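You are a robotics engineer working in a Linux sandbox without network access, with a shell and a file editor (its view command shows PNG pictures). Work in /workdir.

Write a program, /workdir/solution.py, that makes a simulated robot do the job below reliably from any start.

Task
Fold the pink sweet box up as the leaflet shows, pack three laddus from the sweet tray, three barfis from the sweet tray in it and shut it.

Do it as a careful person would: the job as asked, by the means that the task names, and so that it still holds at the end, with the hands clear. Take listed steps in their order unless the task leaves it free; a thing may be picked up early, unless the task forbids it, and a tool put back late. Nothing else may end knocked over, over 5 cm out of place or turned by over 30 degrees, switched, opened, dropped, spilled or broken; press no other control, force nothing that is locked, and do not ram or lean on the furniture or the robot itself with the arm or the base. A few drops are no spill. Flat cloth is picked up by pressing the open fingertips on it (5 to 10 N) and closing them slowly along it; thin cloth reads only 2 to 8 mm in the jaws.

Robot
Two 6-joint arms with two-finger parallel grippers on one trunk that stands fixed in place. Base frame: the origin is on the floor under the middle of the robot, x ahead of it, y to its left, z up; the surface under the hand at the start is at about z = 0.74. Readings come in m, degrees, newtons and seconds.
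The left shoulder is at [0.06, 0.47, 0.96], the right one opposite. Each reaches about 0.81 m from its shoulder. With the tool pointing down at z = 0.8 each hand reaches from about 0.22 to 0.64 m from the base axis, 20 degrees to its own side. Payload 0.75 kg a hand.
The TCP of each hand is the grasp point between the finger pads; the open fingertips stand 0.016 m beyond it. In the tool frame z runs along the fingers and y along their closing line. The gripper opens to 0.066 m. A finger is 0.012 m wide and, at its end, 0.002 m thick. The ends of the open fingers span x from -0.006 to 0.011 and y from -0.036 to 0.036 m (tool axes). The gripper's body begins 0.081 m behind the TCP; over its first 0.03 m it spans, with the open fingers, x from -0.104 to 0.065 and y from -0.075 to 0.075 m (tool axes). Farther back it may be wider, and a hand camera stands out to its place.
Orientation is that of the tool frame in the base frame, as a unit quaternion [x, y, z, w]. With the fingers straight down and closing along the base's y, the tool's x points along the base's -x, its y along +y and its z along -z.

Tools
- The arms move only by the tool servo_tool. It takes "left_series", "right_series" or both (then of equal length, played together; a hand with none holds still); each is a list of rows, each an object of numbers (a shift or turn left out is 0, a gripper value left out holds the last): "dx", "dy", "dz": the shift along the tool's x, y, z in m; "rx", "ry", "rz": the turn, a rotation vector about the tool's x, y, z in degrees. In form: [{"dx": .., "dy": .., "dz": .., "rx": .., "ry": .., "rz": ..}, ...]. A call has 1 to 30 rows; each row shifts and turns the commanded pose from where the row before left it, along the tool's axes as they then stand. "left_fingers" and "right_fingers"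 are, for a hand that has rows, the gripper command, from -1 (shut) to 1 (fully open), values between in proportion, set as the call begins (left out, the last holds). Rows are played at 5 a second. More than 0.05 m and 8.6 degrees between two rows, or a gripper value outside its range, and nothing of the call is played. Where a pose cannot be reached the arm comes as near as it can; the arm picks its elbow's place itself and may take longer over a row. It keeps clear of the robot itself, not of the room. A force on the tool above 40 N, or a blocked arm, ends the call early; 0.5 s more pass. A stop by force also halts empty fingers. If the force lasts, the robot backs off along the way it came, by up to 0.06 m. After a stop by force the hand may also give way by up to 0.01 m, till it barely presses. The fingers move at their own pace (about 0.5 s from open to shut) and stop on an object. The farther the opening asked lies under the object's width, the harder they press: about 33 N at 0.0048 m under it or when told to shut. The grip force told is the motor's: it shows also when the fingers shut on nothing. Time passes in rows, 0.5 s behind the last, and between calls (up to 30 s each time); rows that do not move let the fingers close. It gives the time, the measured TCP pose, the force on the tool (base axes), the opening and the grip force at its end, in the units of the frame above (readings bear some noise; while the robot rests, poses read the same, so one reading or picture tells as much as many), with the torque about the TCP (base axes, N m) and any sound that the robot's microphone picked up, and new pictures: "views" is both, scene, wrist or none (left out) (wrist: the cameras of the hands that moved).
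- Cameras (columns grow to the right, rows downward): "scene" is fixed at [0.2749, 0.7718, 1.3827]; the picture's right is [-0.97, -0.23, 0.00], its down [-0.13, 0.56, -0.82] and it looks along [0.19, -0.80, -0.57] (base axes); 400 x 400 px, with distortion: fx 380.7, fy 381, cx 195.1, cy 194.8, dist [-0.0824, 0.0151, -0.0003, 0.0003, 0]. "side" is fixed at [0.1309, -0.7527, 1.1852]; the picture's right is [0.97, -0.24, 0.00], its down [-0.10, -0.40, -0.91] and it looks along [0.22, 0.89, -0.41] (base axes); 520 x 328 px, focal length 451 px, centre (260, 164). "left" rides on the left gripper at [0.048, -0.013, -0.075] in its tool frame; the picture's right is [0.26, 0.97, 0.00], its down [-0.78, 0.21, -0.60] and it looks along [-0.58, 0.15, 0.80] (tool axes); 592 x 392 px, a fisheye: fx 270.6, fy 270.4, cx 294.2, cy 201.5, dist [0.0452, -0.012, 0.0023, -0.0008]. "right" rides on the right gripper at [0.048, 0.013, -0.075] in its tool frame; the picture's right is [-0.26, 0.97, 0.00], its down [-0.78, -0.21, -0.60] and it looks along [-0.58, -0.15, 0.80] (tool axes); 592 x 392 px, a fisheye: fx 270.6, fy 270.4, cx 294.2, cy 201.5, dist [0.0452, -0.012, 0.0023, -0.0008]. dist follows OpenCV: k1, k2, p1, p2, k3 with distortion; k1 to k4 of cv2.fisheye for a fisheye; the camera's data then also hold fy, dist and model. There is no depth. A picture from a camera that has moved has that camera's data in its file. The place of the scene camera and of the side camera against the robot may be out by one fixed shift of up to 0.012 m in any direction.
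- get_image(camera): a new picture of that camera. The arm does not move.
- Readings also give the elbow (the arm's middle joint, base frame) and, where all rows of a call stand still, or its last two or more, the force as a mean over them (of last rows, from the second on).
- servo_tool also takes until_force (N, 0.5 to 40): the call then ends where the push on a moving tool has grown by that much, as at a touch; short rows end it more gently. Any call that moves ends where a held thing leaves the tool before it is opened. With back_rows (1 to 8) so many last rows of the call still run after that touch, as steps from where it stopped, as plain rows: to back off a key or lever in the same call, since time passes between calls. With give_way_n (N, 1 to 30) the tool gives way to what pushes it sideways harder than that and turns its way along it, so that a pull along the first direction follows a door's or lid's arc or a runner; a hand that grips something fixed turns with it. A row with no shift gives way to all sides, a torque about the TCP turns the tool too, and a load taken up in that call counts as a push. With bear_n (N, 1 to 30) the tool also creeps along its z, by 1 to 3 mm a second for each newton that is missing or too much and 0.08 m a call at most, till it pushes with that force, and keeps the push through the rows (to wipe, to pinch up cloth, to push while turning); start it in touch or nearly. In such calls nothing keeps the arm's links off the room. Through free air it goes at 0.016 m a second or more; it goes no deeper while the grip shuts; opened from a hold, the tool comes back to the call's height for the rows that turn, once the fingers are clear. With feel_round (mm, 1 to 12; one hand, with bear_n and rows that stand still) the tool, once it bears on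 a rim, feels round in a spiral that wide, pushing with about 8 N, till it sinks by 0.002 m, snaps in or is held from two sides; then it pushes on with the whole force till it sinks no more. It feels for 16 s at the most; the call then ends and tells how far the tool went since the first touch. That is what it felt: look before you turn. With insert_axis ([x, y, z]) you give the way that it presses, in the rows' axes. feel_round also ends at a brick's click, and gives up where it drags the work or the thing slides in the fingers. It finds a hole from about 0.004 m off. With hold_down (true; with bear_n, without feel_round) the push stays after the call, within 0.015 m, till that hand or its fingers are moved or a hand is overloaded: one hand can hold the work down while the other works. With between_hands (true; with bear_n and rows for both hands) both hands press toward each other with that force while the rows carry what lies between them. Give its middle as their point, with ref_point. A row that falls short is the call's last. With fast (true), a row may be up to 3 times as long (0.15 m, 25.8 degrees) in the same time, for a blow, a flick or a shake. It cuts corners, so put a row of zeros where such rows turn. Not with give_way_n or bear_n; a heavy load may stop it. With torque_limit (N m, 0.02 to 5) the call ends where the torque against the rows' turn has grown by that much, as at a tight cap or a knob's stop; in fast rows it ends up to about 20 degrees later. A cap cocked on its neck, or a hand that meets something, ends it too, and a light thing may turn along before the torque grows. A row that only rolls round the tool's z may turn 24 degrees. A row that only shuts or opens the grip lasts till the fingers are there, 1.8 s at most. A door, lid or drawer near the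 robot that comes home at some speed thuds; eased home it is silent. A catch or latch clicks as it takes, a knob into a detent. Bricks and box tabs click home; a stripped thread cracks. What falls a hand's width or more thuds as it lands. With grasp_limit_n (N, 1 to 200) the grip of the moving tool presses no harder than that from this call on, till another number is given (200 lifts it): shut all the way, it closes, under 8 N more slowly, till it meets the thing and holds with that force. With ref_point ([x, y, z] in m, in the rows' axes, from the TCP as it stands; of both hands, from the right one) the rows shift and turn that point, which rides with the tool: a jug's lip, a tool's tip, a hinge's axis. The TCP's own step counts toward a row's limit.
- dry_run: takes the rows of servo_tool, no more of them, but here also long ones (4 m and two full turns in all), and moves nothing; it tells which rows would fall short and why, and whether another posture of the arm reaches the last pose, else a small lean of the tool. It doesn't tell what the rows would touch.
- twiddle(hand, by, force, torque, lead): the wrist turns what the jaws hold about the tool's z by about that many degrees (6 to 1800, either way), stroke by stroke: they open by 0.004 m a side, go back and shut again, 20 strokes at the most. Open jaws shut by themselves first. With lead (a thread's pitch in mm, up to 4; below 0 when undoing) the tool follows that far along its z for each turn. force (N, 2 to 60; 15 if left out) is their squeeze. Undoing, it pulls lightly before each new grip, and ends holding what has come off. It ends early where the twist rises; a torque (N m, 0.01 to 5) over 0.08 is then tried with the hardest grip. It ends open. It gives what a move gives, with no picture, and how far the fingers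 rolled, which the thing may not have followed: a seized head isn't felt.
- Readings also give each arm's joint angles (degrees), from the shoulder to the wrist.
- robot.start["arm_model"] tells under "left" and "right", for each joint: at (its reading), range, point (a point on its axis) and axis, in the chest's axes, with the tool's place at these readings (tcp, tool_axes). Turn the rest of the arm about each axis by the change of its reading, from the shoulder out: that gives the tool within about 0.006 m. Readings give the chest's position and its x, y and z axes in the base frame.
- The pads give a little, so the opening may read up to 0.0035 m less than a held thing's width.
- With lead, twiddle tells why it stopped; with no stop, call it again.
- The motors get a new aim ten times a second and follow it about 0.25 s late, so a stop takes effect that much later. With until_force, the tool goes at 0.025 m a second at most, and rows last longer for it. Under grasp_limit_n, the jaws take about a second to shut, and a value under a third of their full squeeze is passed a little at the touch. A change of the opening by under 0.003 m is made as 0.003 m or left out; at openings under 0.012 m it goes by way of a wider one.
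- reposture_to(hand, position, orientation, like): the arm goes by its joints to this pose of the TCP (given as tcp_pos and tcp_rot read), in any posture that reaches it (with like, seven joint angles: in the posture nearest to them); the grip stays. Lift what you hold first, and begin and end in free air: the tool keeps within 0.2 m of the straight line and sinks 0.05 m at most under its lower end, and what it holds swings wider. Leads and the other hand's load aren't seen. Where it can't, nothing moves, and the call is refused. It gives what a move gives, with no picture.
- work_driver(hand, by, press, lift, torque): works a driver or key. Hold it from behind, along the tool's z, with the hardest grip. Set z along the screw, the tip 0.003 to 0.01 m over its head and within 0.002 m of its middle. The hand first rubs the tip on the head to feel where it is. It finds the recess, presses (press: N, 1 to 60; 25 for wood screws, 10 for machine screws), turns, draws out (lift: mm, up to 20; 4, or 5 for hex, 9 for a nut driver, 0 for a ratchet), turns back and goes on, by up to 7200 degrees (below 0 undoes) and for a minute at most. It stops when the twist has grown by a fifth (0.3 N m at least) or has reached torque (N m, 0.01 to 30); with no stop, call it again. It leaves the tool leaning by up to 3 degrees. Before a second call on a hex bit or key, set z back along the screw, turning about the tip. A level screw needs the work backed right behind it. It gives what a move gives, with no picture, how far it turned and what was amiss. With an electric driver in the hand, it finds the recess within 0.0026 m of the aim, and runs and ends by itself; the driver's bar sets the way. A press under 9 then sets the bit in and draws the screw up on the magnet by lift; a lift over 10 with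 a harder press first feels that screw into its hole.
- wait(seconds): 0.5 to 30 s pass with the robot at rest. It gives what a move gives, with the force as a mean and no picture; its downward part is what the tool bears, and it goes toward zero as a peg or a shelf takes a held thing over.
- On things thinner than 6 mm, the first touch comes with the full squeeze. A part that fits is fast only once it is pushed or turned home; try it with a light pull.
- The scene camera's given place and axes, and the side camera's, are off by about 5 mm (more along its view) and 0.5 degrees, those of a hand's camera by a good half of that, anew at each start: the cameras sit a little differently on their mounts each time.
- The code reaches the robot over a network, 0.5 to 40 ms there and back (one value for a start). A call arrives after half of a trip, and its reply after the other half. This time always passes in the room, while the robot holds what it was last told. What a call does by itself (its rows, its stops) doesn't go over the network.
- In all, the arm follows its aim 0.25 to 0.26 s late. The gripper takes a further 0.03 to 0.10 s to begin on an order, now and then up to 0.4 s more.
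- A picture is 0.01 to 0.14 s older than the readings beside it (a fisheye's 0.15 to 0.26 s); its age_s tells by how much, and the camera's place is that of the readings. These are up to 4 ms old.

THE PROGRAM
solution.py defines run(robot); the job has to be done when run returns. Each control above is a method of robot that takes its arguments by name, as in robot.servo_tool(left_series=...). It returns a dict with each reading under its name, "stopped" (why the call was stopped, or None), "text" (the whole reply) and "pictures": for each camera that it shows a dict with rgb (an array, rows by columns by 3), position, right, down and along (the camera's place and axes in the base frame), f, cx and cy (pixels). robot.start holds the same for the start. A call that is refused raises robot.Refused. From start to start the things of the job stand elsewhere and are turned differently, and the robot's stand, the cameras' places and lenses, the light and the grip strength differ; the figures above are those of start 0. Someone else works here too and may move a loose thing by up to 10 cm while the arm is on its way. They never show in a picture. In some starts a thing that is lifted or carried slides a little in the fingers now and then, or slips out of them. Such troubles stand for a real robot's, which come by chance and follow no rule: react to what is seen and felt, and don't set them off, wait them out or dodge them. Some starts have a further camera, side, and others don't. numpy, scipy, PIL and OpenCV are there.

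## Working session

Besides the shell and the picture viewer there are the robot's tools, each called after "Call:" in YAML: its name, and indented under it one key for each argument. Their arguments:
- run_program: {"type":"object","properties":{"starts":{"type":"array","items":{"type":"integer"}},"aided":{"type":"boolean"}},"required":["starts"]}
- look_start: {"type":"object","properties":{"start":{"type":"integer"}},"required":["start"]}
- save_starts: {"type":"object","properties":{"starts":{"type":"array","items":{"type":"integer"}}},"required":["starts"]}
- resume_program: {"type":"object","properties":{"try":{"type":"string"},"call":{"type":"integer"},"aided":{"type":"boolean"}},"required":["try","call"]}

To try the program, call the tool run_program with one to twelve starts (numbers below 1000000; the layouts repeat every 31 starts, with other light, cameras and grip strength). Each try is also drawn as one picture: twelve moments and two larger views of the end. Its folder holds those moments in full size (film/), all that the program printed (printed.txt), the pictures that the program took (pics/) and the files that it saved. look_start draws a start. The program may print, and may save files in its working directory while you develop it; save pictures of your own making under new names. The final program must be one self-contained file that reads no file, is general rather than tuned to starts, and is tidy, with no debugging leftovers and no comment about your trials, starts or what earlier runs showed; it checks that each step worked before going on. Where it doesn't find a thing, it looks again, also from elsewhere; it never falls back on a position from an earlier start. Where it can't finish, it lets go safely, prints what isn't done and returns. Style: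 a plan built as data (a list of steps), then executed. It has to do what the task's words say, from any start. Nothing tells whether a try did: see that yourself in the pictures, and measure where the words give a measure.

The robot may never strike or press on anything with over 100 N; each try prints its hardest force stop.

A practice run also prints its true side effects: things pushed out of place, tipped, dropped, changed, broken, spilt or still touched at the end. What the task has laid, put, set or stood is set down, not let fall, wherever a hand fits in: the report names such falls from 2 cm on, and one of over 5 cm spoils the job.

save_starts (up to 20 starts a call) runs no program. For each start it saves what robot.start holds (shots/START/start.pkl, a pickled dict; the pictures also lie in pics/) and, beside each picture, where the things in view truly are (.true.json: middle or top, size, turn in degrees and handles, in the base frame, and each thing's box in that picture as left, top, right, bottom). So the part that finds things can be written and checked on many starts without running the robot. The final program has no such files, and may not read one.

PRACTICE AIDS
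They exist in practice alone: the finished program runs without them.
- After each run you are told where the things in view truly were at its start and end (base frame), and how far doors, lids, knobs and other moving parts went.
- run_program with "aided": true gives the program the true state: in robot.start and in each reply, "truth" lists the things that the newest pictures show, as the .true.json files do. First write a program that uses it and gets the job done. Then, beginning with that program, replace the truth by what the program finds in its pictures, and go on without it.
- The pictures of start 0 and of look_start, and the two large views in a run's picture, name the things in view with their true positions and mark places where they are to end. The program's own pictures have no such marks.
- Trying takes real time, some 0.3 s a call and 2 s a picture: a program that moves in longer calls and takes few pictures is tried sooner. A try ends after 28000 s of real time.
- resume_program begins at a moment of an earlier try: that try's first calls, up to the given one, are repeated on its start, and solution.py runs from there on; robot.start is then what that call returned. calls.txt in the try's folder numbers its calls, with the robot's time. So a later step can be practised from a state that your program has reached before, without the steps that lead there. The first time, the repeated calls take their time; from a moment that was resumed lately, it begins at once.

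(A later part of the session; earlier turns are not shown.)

```bash
cd /workdir; cat src/j_plan.py
```

```text
# -------------------------------------------------------------------------------------- the plan

# Where the box has to lie for each stage, so that both arms reach it.
SIDES_SITE = on_table(0.343, 0.10, -90)
FRONT_SITE = on_table(0.336, 0.123, -20)
WALL_SITE = on_table(0.39, 0.05, -26)
LID_SITE = on_table(0.31, 0.08, -90)
PACKING_SITE = on_table(0.33, 0.05, 5)
TRIES = 4

# A step brings the box to its site, acts, measures the creases that are then in doubt, and checks.
Step = namedtuple('Step', 'name site action arguments check doubts', defaults=((),))


def folding(name, site, action, arguments, wanted, doubts=()):
    """A step after which each crease in `wanted` must be folded between (least, most)."""
    def check(job):
        return all(least <= job.angles[crease] <= most for crease, (least, most) in wanted.items())

    alone = [{crease: (-50 if 'ear' in crease else 0, 110)} for crease in wanted
             if not any(crease in doubt for doubt in doubts)]
    return Step(name, site, action, arguments, check, (*alone, *doubts))


def surveyed(rounds):
    return lambda job: len({sighting.round for sighting in job.sightings}) >= rounds


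def holds(kind, count):
    return lambda job: count_packed(job, kind) >= count


def side_step(side, *arguments):
    return folding(f'fold up the {side} side', SIDES_SITE, fold_side, (side, *arguments),
                   {f'{side} side': (62, 100)},
                   [{f'{side} {end} ear': (-30, 0)} for end in ('front', 'back')])


def ear_step(side, end, *arguments):
    return folding(f'fold in the {side} {end} ear', SIDES_SITE, fold_ear, (side, end, *arguments),
                   {f'{side} {end} ear': (68, 110)}, [{f'{side} side': (50, 100)}])


ROLL_STAGES = [{'front': (10, 90), 'top': (0, 80), 'inner': (0, 100)},
               {'front': (10, 55), 'top': (0, 60), 'inner': (0, 20)}]
BACK_EARS = [{f'{side} back ear': (30, 110)} for side in SIGN]
TRAY_BACK = Step('put the tray back', None, put_tray_back, (), tray_is_home)
PLAN = [
    Step('find the blank', None, survey, (), surveyed(1)),
    Step('put the tray aside', None, put_tray_aside, (), tray_is_aside),
    Step('lay the blank ready', SIDES_SITE, survey, (), surveyed(2)),
    side_step('left', (45, 0), (-90, 28, 0)),
    side_step('right', (-52, 0), (-90, -26, 0)),
    ear_step('right', 'front', (-39, 49), (-83, -22, 2), (15, 15), (15, 1), 84, 38),
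    ear_step('right', 'back', (-38, -33), (-40, -22, 2), (23, -4), (28, 2), 72, 34),
    ear_step('left', 'front', (40, 25), (-150, 21, 8), (-14, 14), (-14, 4), 83, 38),
    ear_step('left', 'back', (40, -21), (-140, 16, -9), (-15, -1), (-23, 10), 66, 34),
    *(folding(f'square the {side} side', SIDES_SITE, square_side, (side,),
              {f'{side} side': (77, 100)}) for side in SIGN),
    folding('crease the front wall', FRONT_SITE, crease_front, (), {'front': (9, 60)}),
    Step('fold up the front wall and roll it in', FRONT_SITE, fold_front, (WALL_SITE,),
         front_is_locked, ROLL_STAGES + BACK_EARS),
    folding('fold up the back wall', WALL_SITE, fold_back, (),
            {'back': (28, 70)}, [{'lid': (0, 45)}, *BACK_EARS]),
    folding("fold the lid's flaps", LID_SITE, fold_flaps, (),
            {'left wing': (80, 120), 'right wing': (80, 120), 'tuck': (30, 90)},
            [{'back': (25, 70)}, {'lid': (20, 70)}]),
    *(Step(f'pack {kind} number {count}', PACKING_SITE, pack, (kind,), holds(kind, count))
      for kind in KINDS for count in (1, 2, 3)),
    folding('shut the box', PACKING_SITE, shut_lid, (), {'back': (78, 100), 'lid': (82, 105)}),
    TRAY_BACK,
]


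def stand_back(job):
    """Lets go of everything and draws both hands up out of the work."""
    for hand in job.hands.values():
        for _ in range(2):
            try:
                hand.move([hand.pose()] * 2, push=[NO_PUSH] * 2)
                if hand.pose()[2, 3] < 0.2:
                    opening = hand.reading('opening')
                    wider = np.clip(opening + 0.012, 0.05, WIDE_OPEN)
                    hand.let_go(wider if opening > 0.0008 else 0, 0.06)
                break
            except (Trouble, job.robot.Refused):
                continue


def attempt(job, action, *arguments):
    """Runs an action; on trouble the hands stand back and the trouble is returned."""
    try:
        action(job, *arguments)
    except (Trouble, job.robot.Refused, ValueError, LookupError) as trouble:
        stand_back(job)
        return trouble
    return None


def perform(job, step):
    if step.site is not None:
        bring(job, step.site)
    step.action(job, *step.arguments)


def verify(job, step, troubled):
    if job.sightings and (step.doubts or troubled):
        inspect(job, step.doubts)
    if not step.check(job):
        raise Trouble('it does not look right afterwards')


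def carry_out(job, step):
    """Tries a step till its check holds; returns what stood in the way, or None."""
    for _ in range(TRIES):
        trouble = attempt(job, perform, step)
        fault = attempt(job, verify, step, trouble is not None)
        if fault is None:
            return None
    return trouble or fault


def run(robot):
    job = Job(robot)
    for index, step in enumerate(PLAN):
        trouble = carry_out(job, step)
        if trouble is not None:
            undone = PLAN[index:]
            if step is not TRAY_BACK and carry_out(job, TRAY_BACK) is None:
                undone.remove(TRAY_BACK)
            print(f'Could not {step.name}: {trouble}.')
            print('Not done:', '; '.join(later.name for later in undone))
            return
    print('The box is folded, packed and shut.')
```

```bash
cd /workdir; cat src/i_packing.py; ./st 072_start13 21 22 200 | head -50
```

```text
# ----------------------------------------------------------------------- the tray and the sweets

TRAY_LEFT_LIMIT = -0.10
TRAY_POSTS = ((0.33, -0.15, 1.05), (0.28, -0.02, 1.08), (0.42, -0.24, 1.05))
RIM_SPOTS = [(x, y) for x in (-82, 82) for y in (-37, 37)] + [(0, -122), (0, 122)]
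SLOTS = {'laddu': [mm(x, 30) for x in (-49, 49, 0)], 'barfi': [mm(x, -14) for x in (-49, 49, 0)]}
SWEET_LEAN, SWEET_GRIP, TRAVEL_HEIGHT = 18, 3, 0.057


def tray_views(job):
    for eye in TRAY_POSTS:
        target = np.array([0.42, -0.14, TABLE]) if job.tray is None else job.tray[:3, 3]
        approach(job, job.right, job.local(aimed(eye, target, 0)), WIDE_OPEN)
        yield job.right.view()


def find_tray(job):
    for view in tray_views(job):
        pose = fit_tray(view, job.tray)
        if pose is not None:
            job.tray = pose
            return
    raise Trouble('the tray is not to be seen')


def turned_like(pose, other):
    """The tray's pose, told with the one of its two ends ahead that is nearer to the other pose's."""
    return on_table(*pose[:2, 3], yaw_of(other) + wrap(yaw_of(pose) - yaw_of(other), 180))


def tray_route(job, goal):
    return [job.tray, *line(job.tray, turned_like(goal, job.tray), 0.008, 2.5)]


def shift_tray(job, goal):
    """Pinches the tray's rim and slides it to the goal."""
    hand, route = job.right, tray_route(job, goal)
    grips = [at(leaning(flip + (90 if x else 0)), mm(x, y, 7.5), tip())
             for (x, y), flip in product(RIM_SPOTS, (0, 180))]
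    grip = max(grips, key=lambda pose: room(hand.name, [place @ pose for place in (*route[::3], route[-1])]))
    hand.point = tip()
    hand.swing(job.local(shifted(job.tray @ grip, UP * 0.07)), opening=0.034, look=True)
    fit = fit_edges([hand.view()], TRAY, job.tray, {}, {}, (16, 10, 6, 4))
    if not (is_good(fit) and is_near(fit.pose, job.tray, 0.012, 6)):
        raise Trouble('the tray is not where it was')
    job.tray = fit.pose
    if job.tray_home is None:
        job.tray_home = job.tray
    hand.through([job.local(job.tray @ grip)], free=True)
    hand.grip(0.001, 0.008, 4, grasp_limit_n=200)
    route = tray_route(job, goal)
    hand.move([job.local(place @ grip) for place in route[1:]])
    job.tray = route[-1]
    hand.let_go(0.025, 0.07)


def tray_is_aside(job):
    find_tray(job)
    return TRAY.points(job.tray, {})[:, 1].max() < TRAY_LEFT_LIMIT + 0.008


def put_tray_aside(job):
    find_tray(job)
    if TRAY.points(job.tray, {})[:, 1].max() > TRAY_LEFT_LIMIT:
        x, y = job.tray[:2, 3]
        shift_tray(job, on_table(np.clip(x, 0.39, 0.44), min(y, TRAY_LEFT_LIMIT - 0.098), 90))


def tray_is_home(job):
    if job.tray_home is None:
        return True
    find_tray(job)
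    return is_near(job.tray, turned_like(job.tray_home, job.tray), 0.02, 10)


def put_tray_back(job):
    """Pushes the box off the tray's place, if it stands on it, and slides the tray there."""
    if tray_is_home(job):
        return
    inspect(job)
    x, y, _ = np.concatenate([TRAY.points(job.local(pose), {}) for pose in tray_route(job, job.tray_home)]).T
    overlap = y[np.abs(x) < 0.11].max(initial=-1) + 0.085
    if overlap > 0 and job.angles['inner'] > 70:
        stop_front(job, job.right)
        job.right.through([shifted(job.right.goal(), Y * overlap)], 0.006)
        job.box = job.box @ frame(origin=Y * overlap)
        job.right.through([shifted(job.right.goal(), mm(0, -20, 60))])
        inspect(job)
    shift_tray(job, job.tray_home)


def is_in_box(job, sweet):
    return (np.abs(job.local(sweet.pose)[:2, 3]) < INSIDE + 0.008).all()


def count_packed(job, kind):
    """Looks into the box and counts the sweets of this kind."""
    hand = job.right
    hand.point = tip()
    hover(job, hand, hand.at(leaning(90, 0, -SWEET_LEAN), mm(0, -25, 135)), WIDE_OPEN)
    view = hand.view()
    sweets = [sweet for each in KINDS for sweet in find_sweets(view, each) if is_in_box(job, sweet)]
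    job.packed = [(sweet.kind, job.local(sweet.pose)[:2, 3]) for sweet in sweets]
    return sum(sweet.kind == kind for sweet in sweets)


def free_slot(job, kind):
    taken = np.array([place for _, place in job.packed] + [(1, 1)])
    spare = list(grid((-0.05, 0.05), (-0.02, 0.034), step=0.006))
    return max(SLOTS[kind] + SLOTS['barfi'] + SLOTS['laddu'] + spare,
               key=lambda slot: min(length(taken - slot).min(), 0.039))


def grasp_on(sweet, spin):
    """The hand's pose on a sweet, in the sweet's frame; the hand leans back from its own x."""
    kind, axes = KINDS[sweet.kind], rotation(UP * (spin - 90)) @ leaning(90, 0, -SWEET_LEAN)
    return at(axes, UP * kind.height / 2 + axes[:, 2] * (kind.height / 2 - kind.grip) / cos(SWEET_LEAN), tip())


def choose_spin(job, sweet, others):
    """The way to take a sweet that the arm reaches, with room for the fingers and little turning."""
    obstacles = np.concatenate([BOX.points(job.box, job.angles)]
                               + [put(other.pose, KINDS[other.kind].hull) for other in others])

    def merit(spin):
        pose = sweet.pose @ grasp_on(sweet, spin)
        fingers = put(pose, np.r_[finger_surface(-1, 0.056), finger_surface(1, 0.056), HAND_BODY])
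        clearance = cKDTree(obstacles).query(fingers)[0].min() / MM - 8
        turn = wrap(yaw_of(sweet.pose) + spin - yaw_of(job.box) - 90)
        return min(room('right', [pose]), clearance, 3) - abs(turn) / 90

    return max(range(0, 360, 90 if sweet.kind == 'barfi' else 15), key=merit)


def take_sweet(job, kind):
    """Takes a sweet that is not yet packed; returns the hand's pose on it, its x along the sweet's Y."""
    hand = job.right
    for view in tray_views(job):
        sweets = [sweet for each in KINDS for sweet in find_sweets(view, each) if not is_in_box(job, sweet)]
        wanted = [sweet for sweet in sweets if sweet.kind == kind]
        if wanted:
            break
    else:
        raise Trouble(f'no {kind} is to be seen')
    sweet = min(wanted, key=lambda one: length(gap(one.pose, job.box)[:2]))
    grasp = grasp_on(sweet, choose_spin(job, sweet, [other for other in sweets if other is not sweet]))
    hand.point = tip()
    hand.swing(job.local(shifted(sweet.pose @ grasp, UP * 0.06)), opening=0.056, look=True)
    seen, share = fit_sweet(hand.view(), kind, sweet.pose[:3, 3])
    step = gap(sweet.pose, seen.pose)
    if share < 0.5 or length(step[:2]) > 0.015:
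        raise Trouble(f'the {kind} is not where it was')
    turn = wrap(step[5], 90) if kind == 'barfi' else 0
    pose = job.local(shifted(sweet.pose @ frame(rotation(UP * turn)), step[:3]) @ grasp)
    hand.through([shifted(pose, UP * 0.04), pose], 0.012, free=True)
    hand.grip(0.016, 0.05, 6, grasp_limit_n=SWEET_GRIP)
    return grasp_on(sweet, 90)


def set_down(hand, pose, width):
    above = pose.copy()
    above[2, 3] = hand.goal()[2, 3]
    hand.through([above, pose], holding=True)
    hand.stay(3, opening=width + 0.009)
    hand.rise(0.07)


def pack(job, kind):
    """Carries a sweet into the box; if anything is amiss on the way, it goes back to the tray."""
    hand = job.right
    grasp = take_sweet(job, kind)
    width, source = hand.reading('opening'), job.box @ hand.goal()
    place = shifted(grasp, np.r_[free_slot(job, kind), CARD])
    try:
        hand.through([shifted(hand.goal(), UP * (TRAVEL_HEIGHT - TRAY_FLOOR)),
                      shifted(place, UP * (TRAVEL_HEIGHT - CARD))],
                     0.018, free=True, holding=True, look=True)
        hand.check_hold(0.7 * width)
        sight_box(job, hand)
        set_down(hand, place, width)
    except Trouble:
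        if abs(hand.reading('opening') - width) < 0.006:
            hand.move([hand.pose()])
            hand.rise(job.local(source)[2, 3] + TRAVEL_HEIGHT - TRAY_FLOOR - hand.pose()[2, 3])
            set_down(hand, job.local(source), width)
        raise
=== 21 shut the box @381
382 956s shut_lid>stop_front>hover R6 e-0.2,-0.5,-1.7 F3,2,-2 o58.6/0  
    sight_box (331,45,5.1) moved 0.3,0.9,0.1 err 0.1,0.0,0.1 m170 s0.85
383 958s shut_lid>stop_front R6 e0.2,-1.0,0.0 F-2,-3,0 o58.6/0  
384 961s shut_lid>hover L11 e1.7,-1.2,-0.1 F-2,1,1 o65.9/0  
    sight_box (333,46,5.2) moved 1.6,1.4,0.1 err 1.7,1.5,0.2 m44 s1.00
385 963s shut_lid L5 e0.7,-0.1,0.8 F-1,1,1 o65.9/0 [331,46,741,5] 
386 965s shut_lid L9 e-3.3,-2.7,0.5 F-1,2,1 o65.9/0  lid44 bk75 
387 967s shut_lid L7 e0.4,1.9,-1.3 F0,2,-1 o65.9/0 [331,45,741,5] bk90 lid60 
388 970s shut_lid R15 e0.9,-1.3,-0.5 F-2,-3,1 o49.6/0 [331,42,741,5] tk47 lid58 beL90 
389 972s shut_lid L7 e0.9,-0.4,1.5 F-0,5,-1 o65.9/0 R7 e1.5,-0.3,-0.2 F-2,-5,1 o49.6/0 [333,39,741,5] tk119 bk83 lid66 beR89 
390 973s shut_lid L3 e1.4,-2.5,4.7 F-2,5,7 o65.9/0 R3 e-2.3,2.8,0.5 F1,-3,-1 o49.6/0  tk126 bk87 lid70 
391 974s shut_lid L2 e1.4,-2.6,3.8 F-2,4,6 o65.9/0 R2 e-3.2,3.5,-0.1 F0,-3,1 o49.6/0  lid79 
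392 976s shut_lid L3 e-0.2,-1.0,0.7 F-0,-1,4 o65.9/0 R3 e-1.4,1.9,-0.9 F2,3,-1 o49.6/0 [333,38,741,6] tk92 lid82 
393 977s shut_lid L5 e-0.6,1.7,-2.5 F-1,3,11 o65.9/0  bk89 tk86 lid93 beR91 
394 982s shut_lid>wait  
395 983s shut_lid>rise L2 e0.8,-0.8,2.1 F-0,-0,-2 o65.9/0  bk87 lid92 
396 984s shut_lid>rise L3 e-0.0,-0.6,2.2 F1,1,-2 o65.9/0  
397 986s shut_lid>rise R3 e-1.1,0.7,-0.6 F0,-0,-2 o49.6/0  
398 989s inspect>watch L15 e-1.6,-1.8,1.0 F1,-0,-0 o65.9/0 R15 e-2.8,0.6,-0.2 F3,2,-0 o65.6/0  
   fit_box (332,40,5.7) err -1.0,1.6,-0.3 m411 s0.86 bk 86/? lid 107/91.7 2.1s
!! TROUBLE it does not look right afterwards 
399 992s stand_back L2 e-0.5,-0.0,0.8 F2,1,1 o65.9/0  
400 993s stand_back R2 e-0.8,-0.5,-0.7 F3,2,-0 o65.6/0  
401 997s shut_lid>stop_front>hover R15 e1.7,0.2,-1.4 F-2,-2,1 o58.6/0  
    sight_box (333,38,6.0) moved 1.1,-1.1,0.3 err 0.1,0.5,0.0 m159 s0.73
402 999s shut_lid>stop_front R6 e0.3,-1.0,0.0 F-2,-3,1 o58.6/0 [333,39,741,6] 
403 1001s shut_lid>hover L10 e1.5,-2.1,1.7 F-1,3,1 o65.9/0  
    sight_box (335,40,6.7) moved 1.7,1.7,0.7 err 1.7,1.1,0.7 m83 s0.91
404 1004s shut_lid L7 e7.9,-9.3,41.6 F-0,0,6 o65.3/0 [341,30,741,6] tk90 lid89 {'stopped': 'stopped in row 7 (left hand): the force on the tool passed its limit at 46 N (the readings are from after th
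!! TROUBLE stopped in row 7 (left hand): the force on the tool passed its limit at 46 N (the readings are from after the stop); the commanded pose is now the measured one shut_lid>harmless_stop
405 1004s stand_back>start_afresh>renew [341,31,741,6] 
406 1005s stand_back>start_afresh>renew [341,32,741,6] 
407 1006s stand_back L2 e-0.4,-1.1,1.0 F1,-2,-0 o65.9/0  
408 1007s stand_back>let_go L2 e-0.5,-0.9,0.9 F1,-2,-1 o65.9/0  
409 1008s stand_back>let_go L4 e-2.4,1.2,1.3 F2,-2,-1 o65.9/0  
410 1009s stand_back R2 e-1.0,-0.6,-0.1 F-1,1,-0 o58.6/0  
411 1010s stand_back>let_go R2 e-0.3,-0.5,0.1 F2,1,-0 o65.6/0  
412 1011s stand_back>let_go R3 e-0.1,0.4,0.7 F2,1,-2 o65.6/0  
413 1015s inspect>watch L15 e-2.8,0.4,2.2 F2,-1,-0 o65.9/0 R15 e-1.7,1.0,0.8 F2,1,0 o65.6/0  
   fit_box (341,32,5.8) err -0.2,0.3,-0.2 m412 s0.84 bk 86/? lid 105/88.7 2.0s
!! TROUBLE it does not look right afterwards 
414 1018s stand_back L2 e-1.9,1.1,0.6 F2,-1,-1 o65.9/0  
415 1019s stand_back R2 e-0.9,-0.4,0.7 F1,0,-3 o65.6/0  
416 1022s bring>shift_box>take_wall>hover L13 e-1.6,0.5,3.8 F-2,5,0 o38.1/0  
    sight_box (343,32,6.1) moved 2.0,-0.2,0.3 err 1.8,0.0,0.1 m133 s0.90
417 1024s bring>shift_box>take_wall L8 e0.1,-3.8,21.2 F-6,9,24 o39.0/4  tk86 lid92 
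418 1025s bring>shift_box>take_wall>grip L3 e2.9,-6.4,19.8 F-5,9,26 o8.6/33 [345,24,742,5] 
419 1026s bring>shift_box L3 e8.8,-11.5,19.6 F4,-7,13 o8.6/33 [338,37,741,5] tk85 
420 1028s bring>shift_box>let_go L2 e8.7,-12.5,19.8 F1,-2,1 o29.4/0 [337,46,741,5] lid94 {'left hand out of reach, approa': "row 1 (row 1: the arm can't take that pose from this posture; short by 0.0 
```

```bash
cd /workdir; cat src/d_vision.py src/f_looking.py
```

```text
# ---------------------------------------------------------------------------------------- seeing

WORK_AREA = grid((0.14, 0.62), (-0.46, 0.52), (0, 0), step=0.005)[::2]
Edges = namedtuple('Edges', 'panel point pixel normal outline')
Fit = namedtuple('Fit', 'pose angles cameras information matched support')


def sample(image, pixels):
    pixels = pixels.astype(np.float32)
    return cv2.remap(image, pixels[..., 0], pixels[..., 1], cv2.INTER_LINEAR)


def camera_pose(picture):
    left, _, right = np.linalg.svd(np.c_[picture['right'], picture['down'], picture['along']])
    return frame(left @ right, picture['position'])


class View:
    """A picture, the pose of its camera, and what each pixel seems to show."""

    def __init__(self, picture, pose, fingers=()):
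        self.lens, self.pose, self.fingers = picture, pose, fingers
        free = np.ones(picture['rgb'].shape[:2], np.float32)
        for finger in fingers:
            cv2.fillConvexPoly(free, cv2.convexHull(np.int32(self.pixels(finger))), 0)
        colours = cv2.GaussianBlur(picture['rgb'].astype(np.float32), (0, 0), 0.8)
        self.logs = np.log(colours + 12)
        red, green, blue = np.moveaxis(self.logs, -1, 0)
        pink, warm, light = red + blue - 2 * green, red - blue, colours.sum(-1)
        wood = (warm > 0.3) & (np.abs(pink) < 0.14) & (light > 90)
        wood_warm, wood_light = 0.58, 250
        if wood.sum() > 500:
            wood &= warm > np.percentile(warm[wood], 92) - 0.22
            wood_warm, wood_light = np.median(warm[wood]), np.median(light[wood])
        card = free * ramp(pink, 0.12, 0.2) * ramp(light, 55, 85)
        sweet = free * ramp(-pink, 0.22, 0.32) * ramp(light, 70, 110)
        laddu = sweet * ramp(warm - wood_warm, 0, 0.15)
        other = free * (1 - card) * (1 - sweet)
        table = other * ramp(warm - wood_warm, -0.28, -0.16) * ramp(light, 50, 80)
        pale = (other - table) * ramp(light / wood_light, 1.2, 1.5)
        background = table + cv2.morphologyEx(pale, cv2.MORPH_OPEN, np.ones((9, 9)))
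        known = card + sweet + table + pale
        self.shows = {'card': card, 'tray': pale + sweet, 'laddu': laddu, 'barfi': sweet - laddu}
        self.around = {'card': background, 'tray': table + card,
                       'laddu': known - laddu, 'barfi': known - sweet + laddu}
        self.near = {colour: cv2.dilate(self.shows[colour], np.ones((7, 7)))
                     for colour in ('card', 'tray')}
        self.votes = {colour: (self.shows[colour] - self.around[colour])[::2, ::2].copy()
                      for colour in self.shows}
        # The floor and the leaflet are pale too: only what stands out counts for the tray.
        self.votes['tray'] -= np.maximum(cv2.blur(self.votes['tray'], (61, 61)), 0)

    def pixels(self, points, camera=None):
        x, y, z = put(inverse(self.pose if camera is None else camera), points).T
        lens, k = self.lens, self.lens.get('dist')
        if lens.get('model') == 'fisheye':
            radius = np.hypot(x, y) + 1e-12
            angle = np.arctan2(radius, z)
            gain = angle / radius * np.polyval([*k[::-1], 1], np.minimum(angle, 1.5) ** 2)
            u, v = x * gain, y * gain
        else:
            u, v = x / np.maximum(z, 0.01), y / np.maximum(z, 0.01)
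            if k is not None:
                gain = np.polyval([k[4], k[1], k[0], 1], np.minimum(u * u + v * v, 1))
                u, v = u * gain, v * gain
        return np.c_[lens['f'] * u + lens['cx'], lens.get('fy', lens['f']) * v + lens['cy']]

    def cover(self, colour, outlines):
        """Pixels of this colour, less those of the background, inside these outlines."""
        votes = self.votes[colour]
        mask = np.zeros(votes.shape, np.uint8)
        for outline in outlines:
            cv2.fillPoly(mask, [np.int32(outline * 8)], 1, shift=4)
        return 4 * cv2.mean(votes, mask)[0] * cv2.countNonZero(mask)

    def cover_shape(self, colour, pose, rims):
        pixels = self.pixels(put(pose, np.concatenate(rims)))
        return self.cover(colour, np.split(pixels, np.cumsum([len(rim) for rim in rims])[:-1]))

    def outline(self, sweet):
        pixels = self.pixels(put(sweet.pose, KINDS[sweet.kind].hull))
        return cv2.convexHull(pixels.astype(np.float32))

    def places(self, colour, height):
        """The places of the work area, at this height over the table, that show this colour."""
        points = WORK_AREA + UP * (TABLE + height)
        return points[sample(self.shows[colour], self.pixels(points)[None])[0] > 0.5]

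    def edges(self, shape, pose, angles, camera):
        """The points where a panel should stand out from what lies behind it."""
        frames = {name: pose @ part for name, part in shape.frames(angles).items()}
        stack, eye = np.array(list(frames.values()))[shape.edge_panel], camera[:3, 3]
        axes, face = stack[:, :3, :3], stack[:, :3, 2]
        points = np.einsum('nij,nj->ni', axes, shape.edge_points) + stack[:, :3, 3]
        outward = np.einsum('nij,nj->ni', axes, shape.edge_normals)
        along = np.cross(face, outward)
        across = unit(np.cross(points - eye, along))
        across *= np.sign((across * outward).sum(1))[:, None]
        skin = np.sign((across * face).sum(1))[:, None] * shape.thickness / 2
        points = points + face * skin

        def nearest(offset, margin=0.0):
            depths = shape.depths(frames, eye, points + across * offset, margin)
            depths[shape.edge_panel, np.arange(len(points))] = np.inf
            return depths.min(0)

        behind = np.minimum(nearest(0.002), nearest(0.005))
        pixel = self.pixels(points, camera)
        normal = unit(self.pixels(points + along * MM, camera) - pixel)[:, ::-1] * [1, -1]
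        normal *= np.sign((normal * (self.pixels(points + across * MM, camera) - pixel)).sum(1))[:, None]
        framed = ((pixel > 3) & (pixel < np.array(self.logs.shape[1::-1]) - 4)).all(1)
        keep = framed & (behind > 0.006) & (nearest(0, 0.0015) > -0.004)
        return Edges(shape.edge_panel[keep], (shape.edge_points + UP * skin)[keep], pixel[keep],
                     normal[keep], np.isinf(behind[keep]))

    def match(self, colour, edges, reach):
        """For each edge point: how far off the picture's edge is, how clear, and if it is in sight."""
        if not len(edges.pixel):
            return np.zeros((3, 0))
        offsets = np.arange(-reach, reach + 1.0)

        def profile(image, shift):
            return sample(image, edges.pixel[:, None] + edges.normal[:, None] * (offsets + shift)[:, None])

        before, change, after = (length(profile(self.logs, shift + 1) - profile(self.logs, shift - 1))
                                 for shift in (-1, 0, 1))
        near, around = self.near[colour], self.around[colour]
        beyond = np.where(edges.outline[:, None], profile(around, 3), profile(near, 6))
        clear = (profile(near, -5) * (1 - profile(around, -3)) * beyond * ramp(change, 0.04, 0.3)
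                 * (change >= before) * (change > after))
        best = np.arange(len(clear)), (clear * np.exp(-0.7 * (offsets / reach) ** 2)).argmax(1)
        peak = (after - before) / (2 * (2 * change - before - after) + 1e-6)
        sight = np.minimum(profile(near + around, -6), profile(near + around, 6))[:, reach]
        return offsets[best[1]] + np.clip(peak[best], -1, 1), clear[best], sight > 0.5


def climb(score, start, steps, rounds):
    """Pattern search for the greatest score; returns it and its place."""
    best, steps = np.array(start, float), np.diag(steps)
    value = score(best)
    for _ in range(rounds):
        while True:
            trials = best + np.r_[steps, -steps]
            values = [score(trial) for trial in trials]
            if max(values) <= value:
                break
            best, value = trials[np.argmax(values)], max(values)
        steps = steps / 2
    return value, best


def fit_area(views, shape, angles, guesses, stride):
    """The poses, each near a guess, in which the shape best covers its colour; the best first."""
    rims = shape.rims(angles)
    middle = np.concatenate(rims).mean(0) * [1, 1, 0]

    def pose(place):
        return on_table(*place) @ frame(origin=-middle)

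    def score(place):
        return sum(view.cover_shape(shape.colour, pose(place), rims) for view in views)

    results = [climb(score, (*put(guess, middle)[:2], yaw_of(guess)), (stride, stride, 400 * stride), 4)
               for guess in guesses]
    poses = []
    for _, place in sorted(results, key=lambda result: -result[0]):
        if not any(is_near(pose(place), other, 0.02, 12) for other in poses):
            poses.append(pose(place))
    return poses


def search_box(views, angles):
    """The likeliest poses of the box in the whole work area."""
    places = np.concatenate([view.places('card', 0.01) for view in views])
    if len(places) < 40:
        return []
    middle = BOX.points(np.eye(4), angles).mean(0) * [1, 1, 0]
    guesses = [on_table(*np.median(places, axis=0)[:2], yaw) @ frame(origin=-middle)
               for yaw in range(0, 360, 30)]
    return fit_area(views, BOX, angles, guesses, 0.02)[:3]


def likeness(views, shape, pose, angles):
    """How well the pictures show the shape like this, by its area and by its edges."""
    total = 0
    for view in views:
        _, clear, sight = view.match(shape.colour, view.edges(shape, pose, angles, view.pose), 3)
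        total += view.cover_shape(shape.colour, pose, shape.rims(angles)) + 30 * (clear - 0.45)[sight].sum()
    return total


def fit_edges(views, shape, pose, angles, spreads, reaches, pose_spread=(0.01, 4),
              camera_spread=(0.001, 0.25)):
    """Lays the shape's edges on those in the pictures; the spreads tell how far each part may give."""
    scale = np.r_[np.repeat(pose_spread, (2, 1)), list(spreads.values()),
                  np.tile(np.repeat(camera_spread, 3), len(views))]

    def state(x):
        place, turns, errors = np.split(x * scale, [3, 3 + len(spreads)])
        return (shifted(pose @ frame(rotation(UP * place[2])), (*place[:2], 0)),
                {**angles, **{name: angles[name] + turn for name, turn in zip(spreads, turns)}},
                [frame(rotation(error[3:]) @ view.pose[:3, :3], view.pose[:3, 3] + error[:3])
                 for view, error in zip(views, errors.reshape(-1, 6))])

    def across(x, all_edges):
        moved, turned, cameras = state(x)
        frames, out = moved @ np.array(list(shape.frames(turned).values())), []
        for view, camera, edges in zip(views, cameras, all_edges):
            stack = frames[edges.panel]
            points = np.einsum('nij,nj->ni', stack[:, :3, :3], edges.point) + stack[:, :3, 3]
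            out.append((view.pixels(points, camera) * edges.normal).sum(1))
        return np.concatenate(out)

    x, prior = np.zeros(len(scale)), np.eye(len(scale))
    for reach in reaches:
        moved, turned, cameras = state(x)
        all_edges = [view.edges(shape, moved, turned, camera) for view, camera in zip(views, cameras)]
        offset, clear, sight = np.concatenate(
            [view.match(shape.colour, edges, reach) for view, edges in zip(views, all_edges)], axis=1)
        outline = np.concatenate([edges.outline for edges in all_edges])
        here = across(x, all_edges)
        slopes = np.array([across(x + 0.01 * step, all_edges) - here for step in prior]).T / 0.01
        change = np.zeros(len(x))
        for _ in range(4):
            miss = offset - slopes @ change
            weight = clear * np.where(outline, 0.4, 0.1) / (1 + (miss / max(reach / 4, 1)) ** 2)
            information = slopes.T @ (slopes * weight[:, None]) + prior
            change = np.linalg.solve(information, slopes.T @ (weight * offset) - x)
        x = x + change
    matched = (clear > 0.3) & (np.abs(miss) < 2.5) & (sight > 0)
    return Fit(*state(x), information / np.outer(scale, scale), matched.sum(),
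               matched[outline].sum() / max(sight[outline].sum(), 1))


def loose_creases(angles):
    return {name: 2 for name, angle in angles.items() if angle}


def fit_box(views, pose, angles, doubts):
    """The box near `pose`. Each doubt gives (least, most) for creases that open and shut together."""
    angles, doubtful = dict(angles), [name for doubt in doubts for name in doubt]
    spreads = {**loose_creases(angles), **dict.fromkeys(doubtful, 12)}
    pose = fit_area(views, BOX, angles, [pose], 0.008)[0]
    for _ in range(2 if doubts else 1):
        if doubts:
            pose = fit_edges(views, BOX, pose, angles, spreads, (10, 6, 4)).pose
        for doubt in doubts:
            least, most = np.array(list(doubt.values()), float).T
            trials = [{**angles, **dict(zip(doubt, values))}
                      for values in np.linspace(least, most, int((most - least).max() / 5) + 1)]
            angles = max([angles, *trials], key=lambda trial: likeness(views, BOX, pose, trial))
        fit = fit_edges(views, BOX, pose, angles, spreads, (10, 6, 4, 3))
        pose = fit.pose
        angles.update({name: fit.angles[name] for name in doubtful})
    return fit._replace(angles=angles)


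def fit_camera(view, guess):
    """Where the camera truly is, as the flat blank near `guess` tells."""
    pose = fit_area([view], BOX, FLAT, [guess], 0.016)[0]
    return fit_edges([view], BOX, pose, FLAT, {}, (24, 16, 10, 6, 4, 3), (1e-5, 1e-3), (0.02, 4))


def is_good(fit, support=0.55):
    return fit.matched >= 20 and fit.support >= support


def fit_tray(view, guess):
    """The tray near `guess`, or round the sweets on it, or wherever it is; None if it is not seen."""
    sweets = np.r_[view.places('laddu', 0.02), view.places('barfi', 0.02)]
    middles = [sweets.mean(0)[:2]] if len(sweets) else []
    middles += list(product((0.35, 0.47), (-0.3, -0.18, -0.06)))
    everywhere = [on_table(*middle, yaw) for middle in middles for yaw in (0, 60, 120)]
    for guesses in ([] if guess is None else [[guess]]) + [everywhere[:3], everywhere]:
        pose = fit_area([view], TRAY, {}, guesses, 0.016)[0]
        fit = fit_edges([view], TRAY, pose, {}, {}, (14, 8, 5, 3))
        if is_good(fit):
            return fit.pose
    return None


def fit_sweet(view, kind, place):
    """The sweet of this kind near `place`, and the share of its outline that its colour fills."""
    def sweet(x):
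        return Sweet(kind, shifted(on_table(*x), UP * TRAY_FLOOR))

    def score(x):
        return view.cover(kind, [view.outline(sweet(x))])

    turns, turn_step = ((0, 30, 60), 16) if kind == 'barfi' else ((0,), 0)
    value, best = max((climb(score, (*place[:2], yaw), (0.006, 0.006, turn_step), 5) for yaw in turns),
                      key=lambda result: result[0])
    return sweet(best), value / max(cv2.contourArea(view.outline(sweet(best))), 1)


def find_sweets(view, kind):
    places, found = view.places(kind, TRAY_FLOOR + KINDS[kind].height / 2), []
    while len(places) >= 12:
        crowd = cKDTree(places).query_ball_point(places, 0.016, return_length=True)
        if crowd.max() < 12:
            break
        start = places[crowd.argmax()]
        sweet, share = fit_sweet(view, kind, start)
        if share > 0.35 and all(length(gap(sweet.pose, other.pose)[:2]) > 0.025 for other in found):
            found.append(sweet)
        places = places[length(places - start) > 0.026]
    return found
# --------------------------------------------------------------------------------------- looking

# The direction, in tool axes, in which a hand's camera sees best past the fingers.
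CLEAR_SIGHT = unit([-0.40, 0, 0.92])
CAMERA_PLACE = np.array([0.048, 0, -0.075])
WORK_MIDDLE = np.array([0.35, 0.10, 0.77])

# Places of the left and the right camera: from which the box is watched, and out of the way.
WATCH_POSTS = (((0.28, 0.31, 1.03), (0.28, -0.15, 1.03)),
               ((0.25, 0.21, 1.10), (0.25, -0.04, 1.10)),
               ((0.36, 0.36, 1.06), (0.36, -0.12, 1.06)))
PARKING_POST = ((0.30, 0.42, 1.07), (0.30, -0.29, 1.07))

# Places of a hand's camera, and headings, from which the flat blank is sighted.
SURVEY_POSTS = {
    'left': (((0.24, 0.14, 1.08), 0), ((0.42, 0.30, 1.02), -110), ((0.33, 0.02, 1.00), 50),
             ((0.44, 0.14, 0.99), 100), ((0.30, 0.30, 0.97), -50)),
    'right': (((0.25, 0.00, 1.08), 10), ((0.44, -0.06, 1.04), 100), ((0.32, 0.05, 0.98), -30),
              ((0.34, -0.14, 1.00), 70), ((0.40, 0.03, 1.00), 140)),
}
OFFSET_SPREAD = np.radians([2, 1.5, 1.5, 4, 2, 4])
MOUNT_SPREAD = np.repeat([0.003, 0.3], 3)
POSE_NOISE = np.repeat([0.0007, 0.15], 3)
Sighting = namedtuple('Sighting', 'hand joints mount camera weights round')


def aimed(eye, target, heading):
    """The pose of a hand whose camera is at `eye` and sees the target, its fingers toward `heading`."""
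    away = -np.array([cos(heading), sin(heading), 0])
    axes = tool_axes(np.subtract(target, eye), away) @ tool_axes(CLEAR_SIGHT, X).T
    return at(axes, np.asarray(eye), CAMERA_PLACE)


def to_post(job, hand, post):
    pose = aimed(post[hand.name == 'right'], WORK_MIDDLE, 0)
    return Move(hand.by_joints(job.local(pose)), WIDE_OPEN)


def park(job, hand):
    job.play({hand: to_post(job, hand, PARKING_POST)}, free=True)


def watch(job, post=WATCH_POSTS[0]):
    hands = job.hands.values()
    job.play({hand: to_post(job, hand, post) for hand in hands}, free=True, look=True)
    for hand in hands:
        hand.watching = True
    return [hand.view() for hand in hands]


def level(pose):
    return on_table(*pose[:2, 3], yaw_of(pose))


def merit(fit):
    return fit.matched * fit.support


def inspect(job, doubts=()):
    """Takes both hands clear and finds the box, and the angles of the creases that are in doubt."""
    for post in WATCH_POSTS:
        views = watch(job, post)
        fit = fit_box(views, level(job.box), job.angles, doubts)
        if not is_good(fit):
            poses = search_box(views, job.angles)
            fit = max([fit, *(fit_box(views, pose, job.angles, doubts) for pose in poses)], key=merit)
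        if is_good(fit):
            job.box, job.angles = fit.pose, fit.angles
            return
    raise Trouble('the box is not to be seen')


def sight_box(job, hand):
    """Makes sure where the box is, from the picture that this hand has just taken near it."""
    views = [hand.view()]
    fit, rival = (fit_edges(views, BOX, pose, job.angles, loose_creases(job.angles),
                            (16, 10, 6, 4, 3), (0.005, 1.5))
                  for pose in (job.box, *fit_area(views, BOX, job.angles, [job.box], 0.008)))
    if merit(rival) > 1.15 * merit(fit):
        fit = rival
    if is_good(fit, 0.45) and is_near(fit.pose, job.box, 0.012, 6):
        job.box = fit.pose
    elif not any(each.is_busy() for each in job.hands.values()):
        raise Trouble('the box is not where it was')


def approach(job, hand, pose, opening):
    """Takes a hand to a pose and looks from there; the other one, if it is idle, makes way."""
    moves = {other: to_post(job, other, PARKING_POST)
             for other in job.hands.values() if other.watching and other is not hand}
    job.play({**moves, hand: Move(hand.by_joints(pose), opening)}, free=True, look=True)


def hover(job, hand, pose, opening):
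    """Takes a hand to a pose near the box, as the box is seen from there."""
    approach(job, hand, pose, opening)
    sight_box(job, hand)
    if not is_near(hand.goal(), pose, 0.004, 2):
        hand.through([pose], free=True, look=True)


def find_blank(job):
    """Finds the flat blank roughly, with cameras that are not yet calibrated."""
    for post in (None, *WATCH_POSTS):
        pictures = job.reply.get('pictures', {}).values()
        views = watch(job, post) if post else [View(one, camera_pose(one)) for one in pictures]
        fits = [fit_camera(view, pose) for view in views for pose in search_box([view], FLAT)]
        fits = [fit for fit in fits if is_good(fit) and fit.matched >= 80]
        if fits:
            job.box = max(fits, key=merit).pose
            return
    raise Trouble('the blank is not to be seen')


def sight_blank(job, hand, number):
    """Pictures of the blank from several postures, each with the camera's pose in the box's frame."""
    sightings, middle = [], put(job.box, BLANK_MIDDLE)
    for eye, heading in SURVEY_POSTS[hand.name]:
        poses = [aimed(eye, middle, heading + turn) for turn in (0, 25, -25, 50, -50)]
        for pose in [pose for pose in poses if room(hand.name, [pose]) > 0][:1]:
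            approach(job, hand, job.local(pose), WIDE_OPEN)
            fit = fit_camera(hand.view(), job.box)
            if is_good(fit) and fit.matched >= 60:
                spread = 4 * np.linalg.inv(fit.information)[3:, 3:] + np.diag(POSE_NOISE ** 2)
                sightings.append(Sighting(hand.name, hand.joints() - hand.offsets, hand.told_mount(),
                                          inverse(fit.pose) @ fit.cameras[0],
                                          np.linalg.cholesky(np.linalg.inv(spread)).T, number))
    park(job, hand)
    return sightings


def solve_arms(sightings, box):
    """Joint offsets and camera mounts that fit all sightings, the box's last pose, and the misfit."""
    rounds = sightings[-1].round + 1

    def state(x):
        arms = {name: (part[:6] * OFFSET_SPREAD, frame(rotation(part[9:] * MOUNT_SPREAD[3:]),
                                                       part[6:9] * MOUNT_SPREAD[:3]))
                for name, part in zip(SIGN, x[:24].reshape(2, 12))}
        return arms, [on_table(*place) for place in x[24:].reshape(rounds, 3) * [MM, MM, 1]]

    def misses(x):
        arms, boxes = state(x)
        return np.concatenate([x[:24]] + [
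            one.weights @ gap(boxes[one.round] @ one.camera, tool_pose(
                one.hand, one.joints + arms[one.hand][0]) @ one.mount @ arms[one.hand][1])
            for one in sightings])

    places = np.tile([*box[:2, 3] / MM, yaw_of(box)], (rounds, 1))
    for one in sightings:
        seen = tool_pose(one.hand, one.joints) @ one.mount @ inverse(one.camera)
        places[one.round] = *seen[:2, 3] / MM, yaw_of(seen)
    rough = least_squares(misses, np.r_[np.zeros(24), places.ravel()])
    fine = least_squares(misses, rough.x, loss='soft_l1', f_scale=2)
    arms, boxes = state(fine.x)
    return arms, boxes[-1], np.sqrt(np.mean(fine.fun[24:] ** 2))


def survey(job):
    """Calibrates both arms on the flat blank, which must have lain still meanwhile."""
    number = job.sightings[-1].round + 1 if job.sightings else 0
    if not job.sightings:
        find_blank(job)
    park(job, job.right)
    new = [sight_blank(job, hand, number) for hand in job.hands.values()]
    if min(map(len, new)) < 3:
        raise Trouble('the blank was not seen often enough')
    sightings = job.sightings + new[0] + new[1]
    arms, box, misfit = solve_arms(sightings, job.box)
    if misfit > 2.5:
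        raise Trouble('the pictures of the blank do not agree')
    job.sightings, job.box = sightings, box
    for name, hand in job.hands.items():
        hand.aim = hand.aim - hand.offsets + arms[name][0]
        hand.offsets, hand.mount = arms[name]
```

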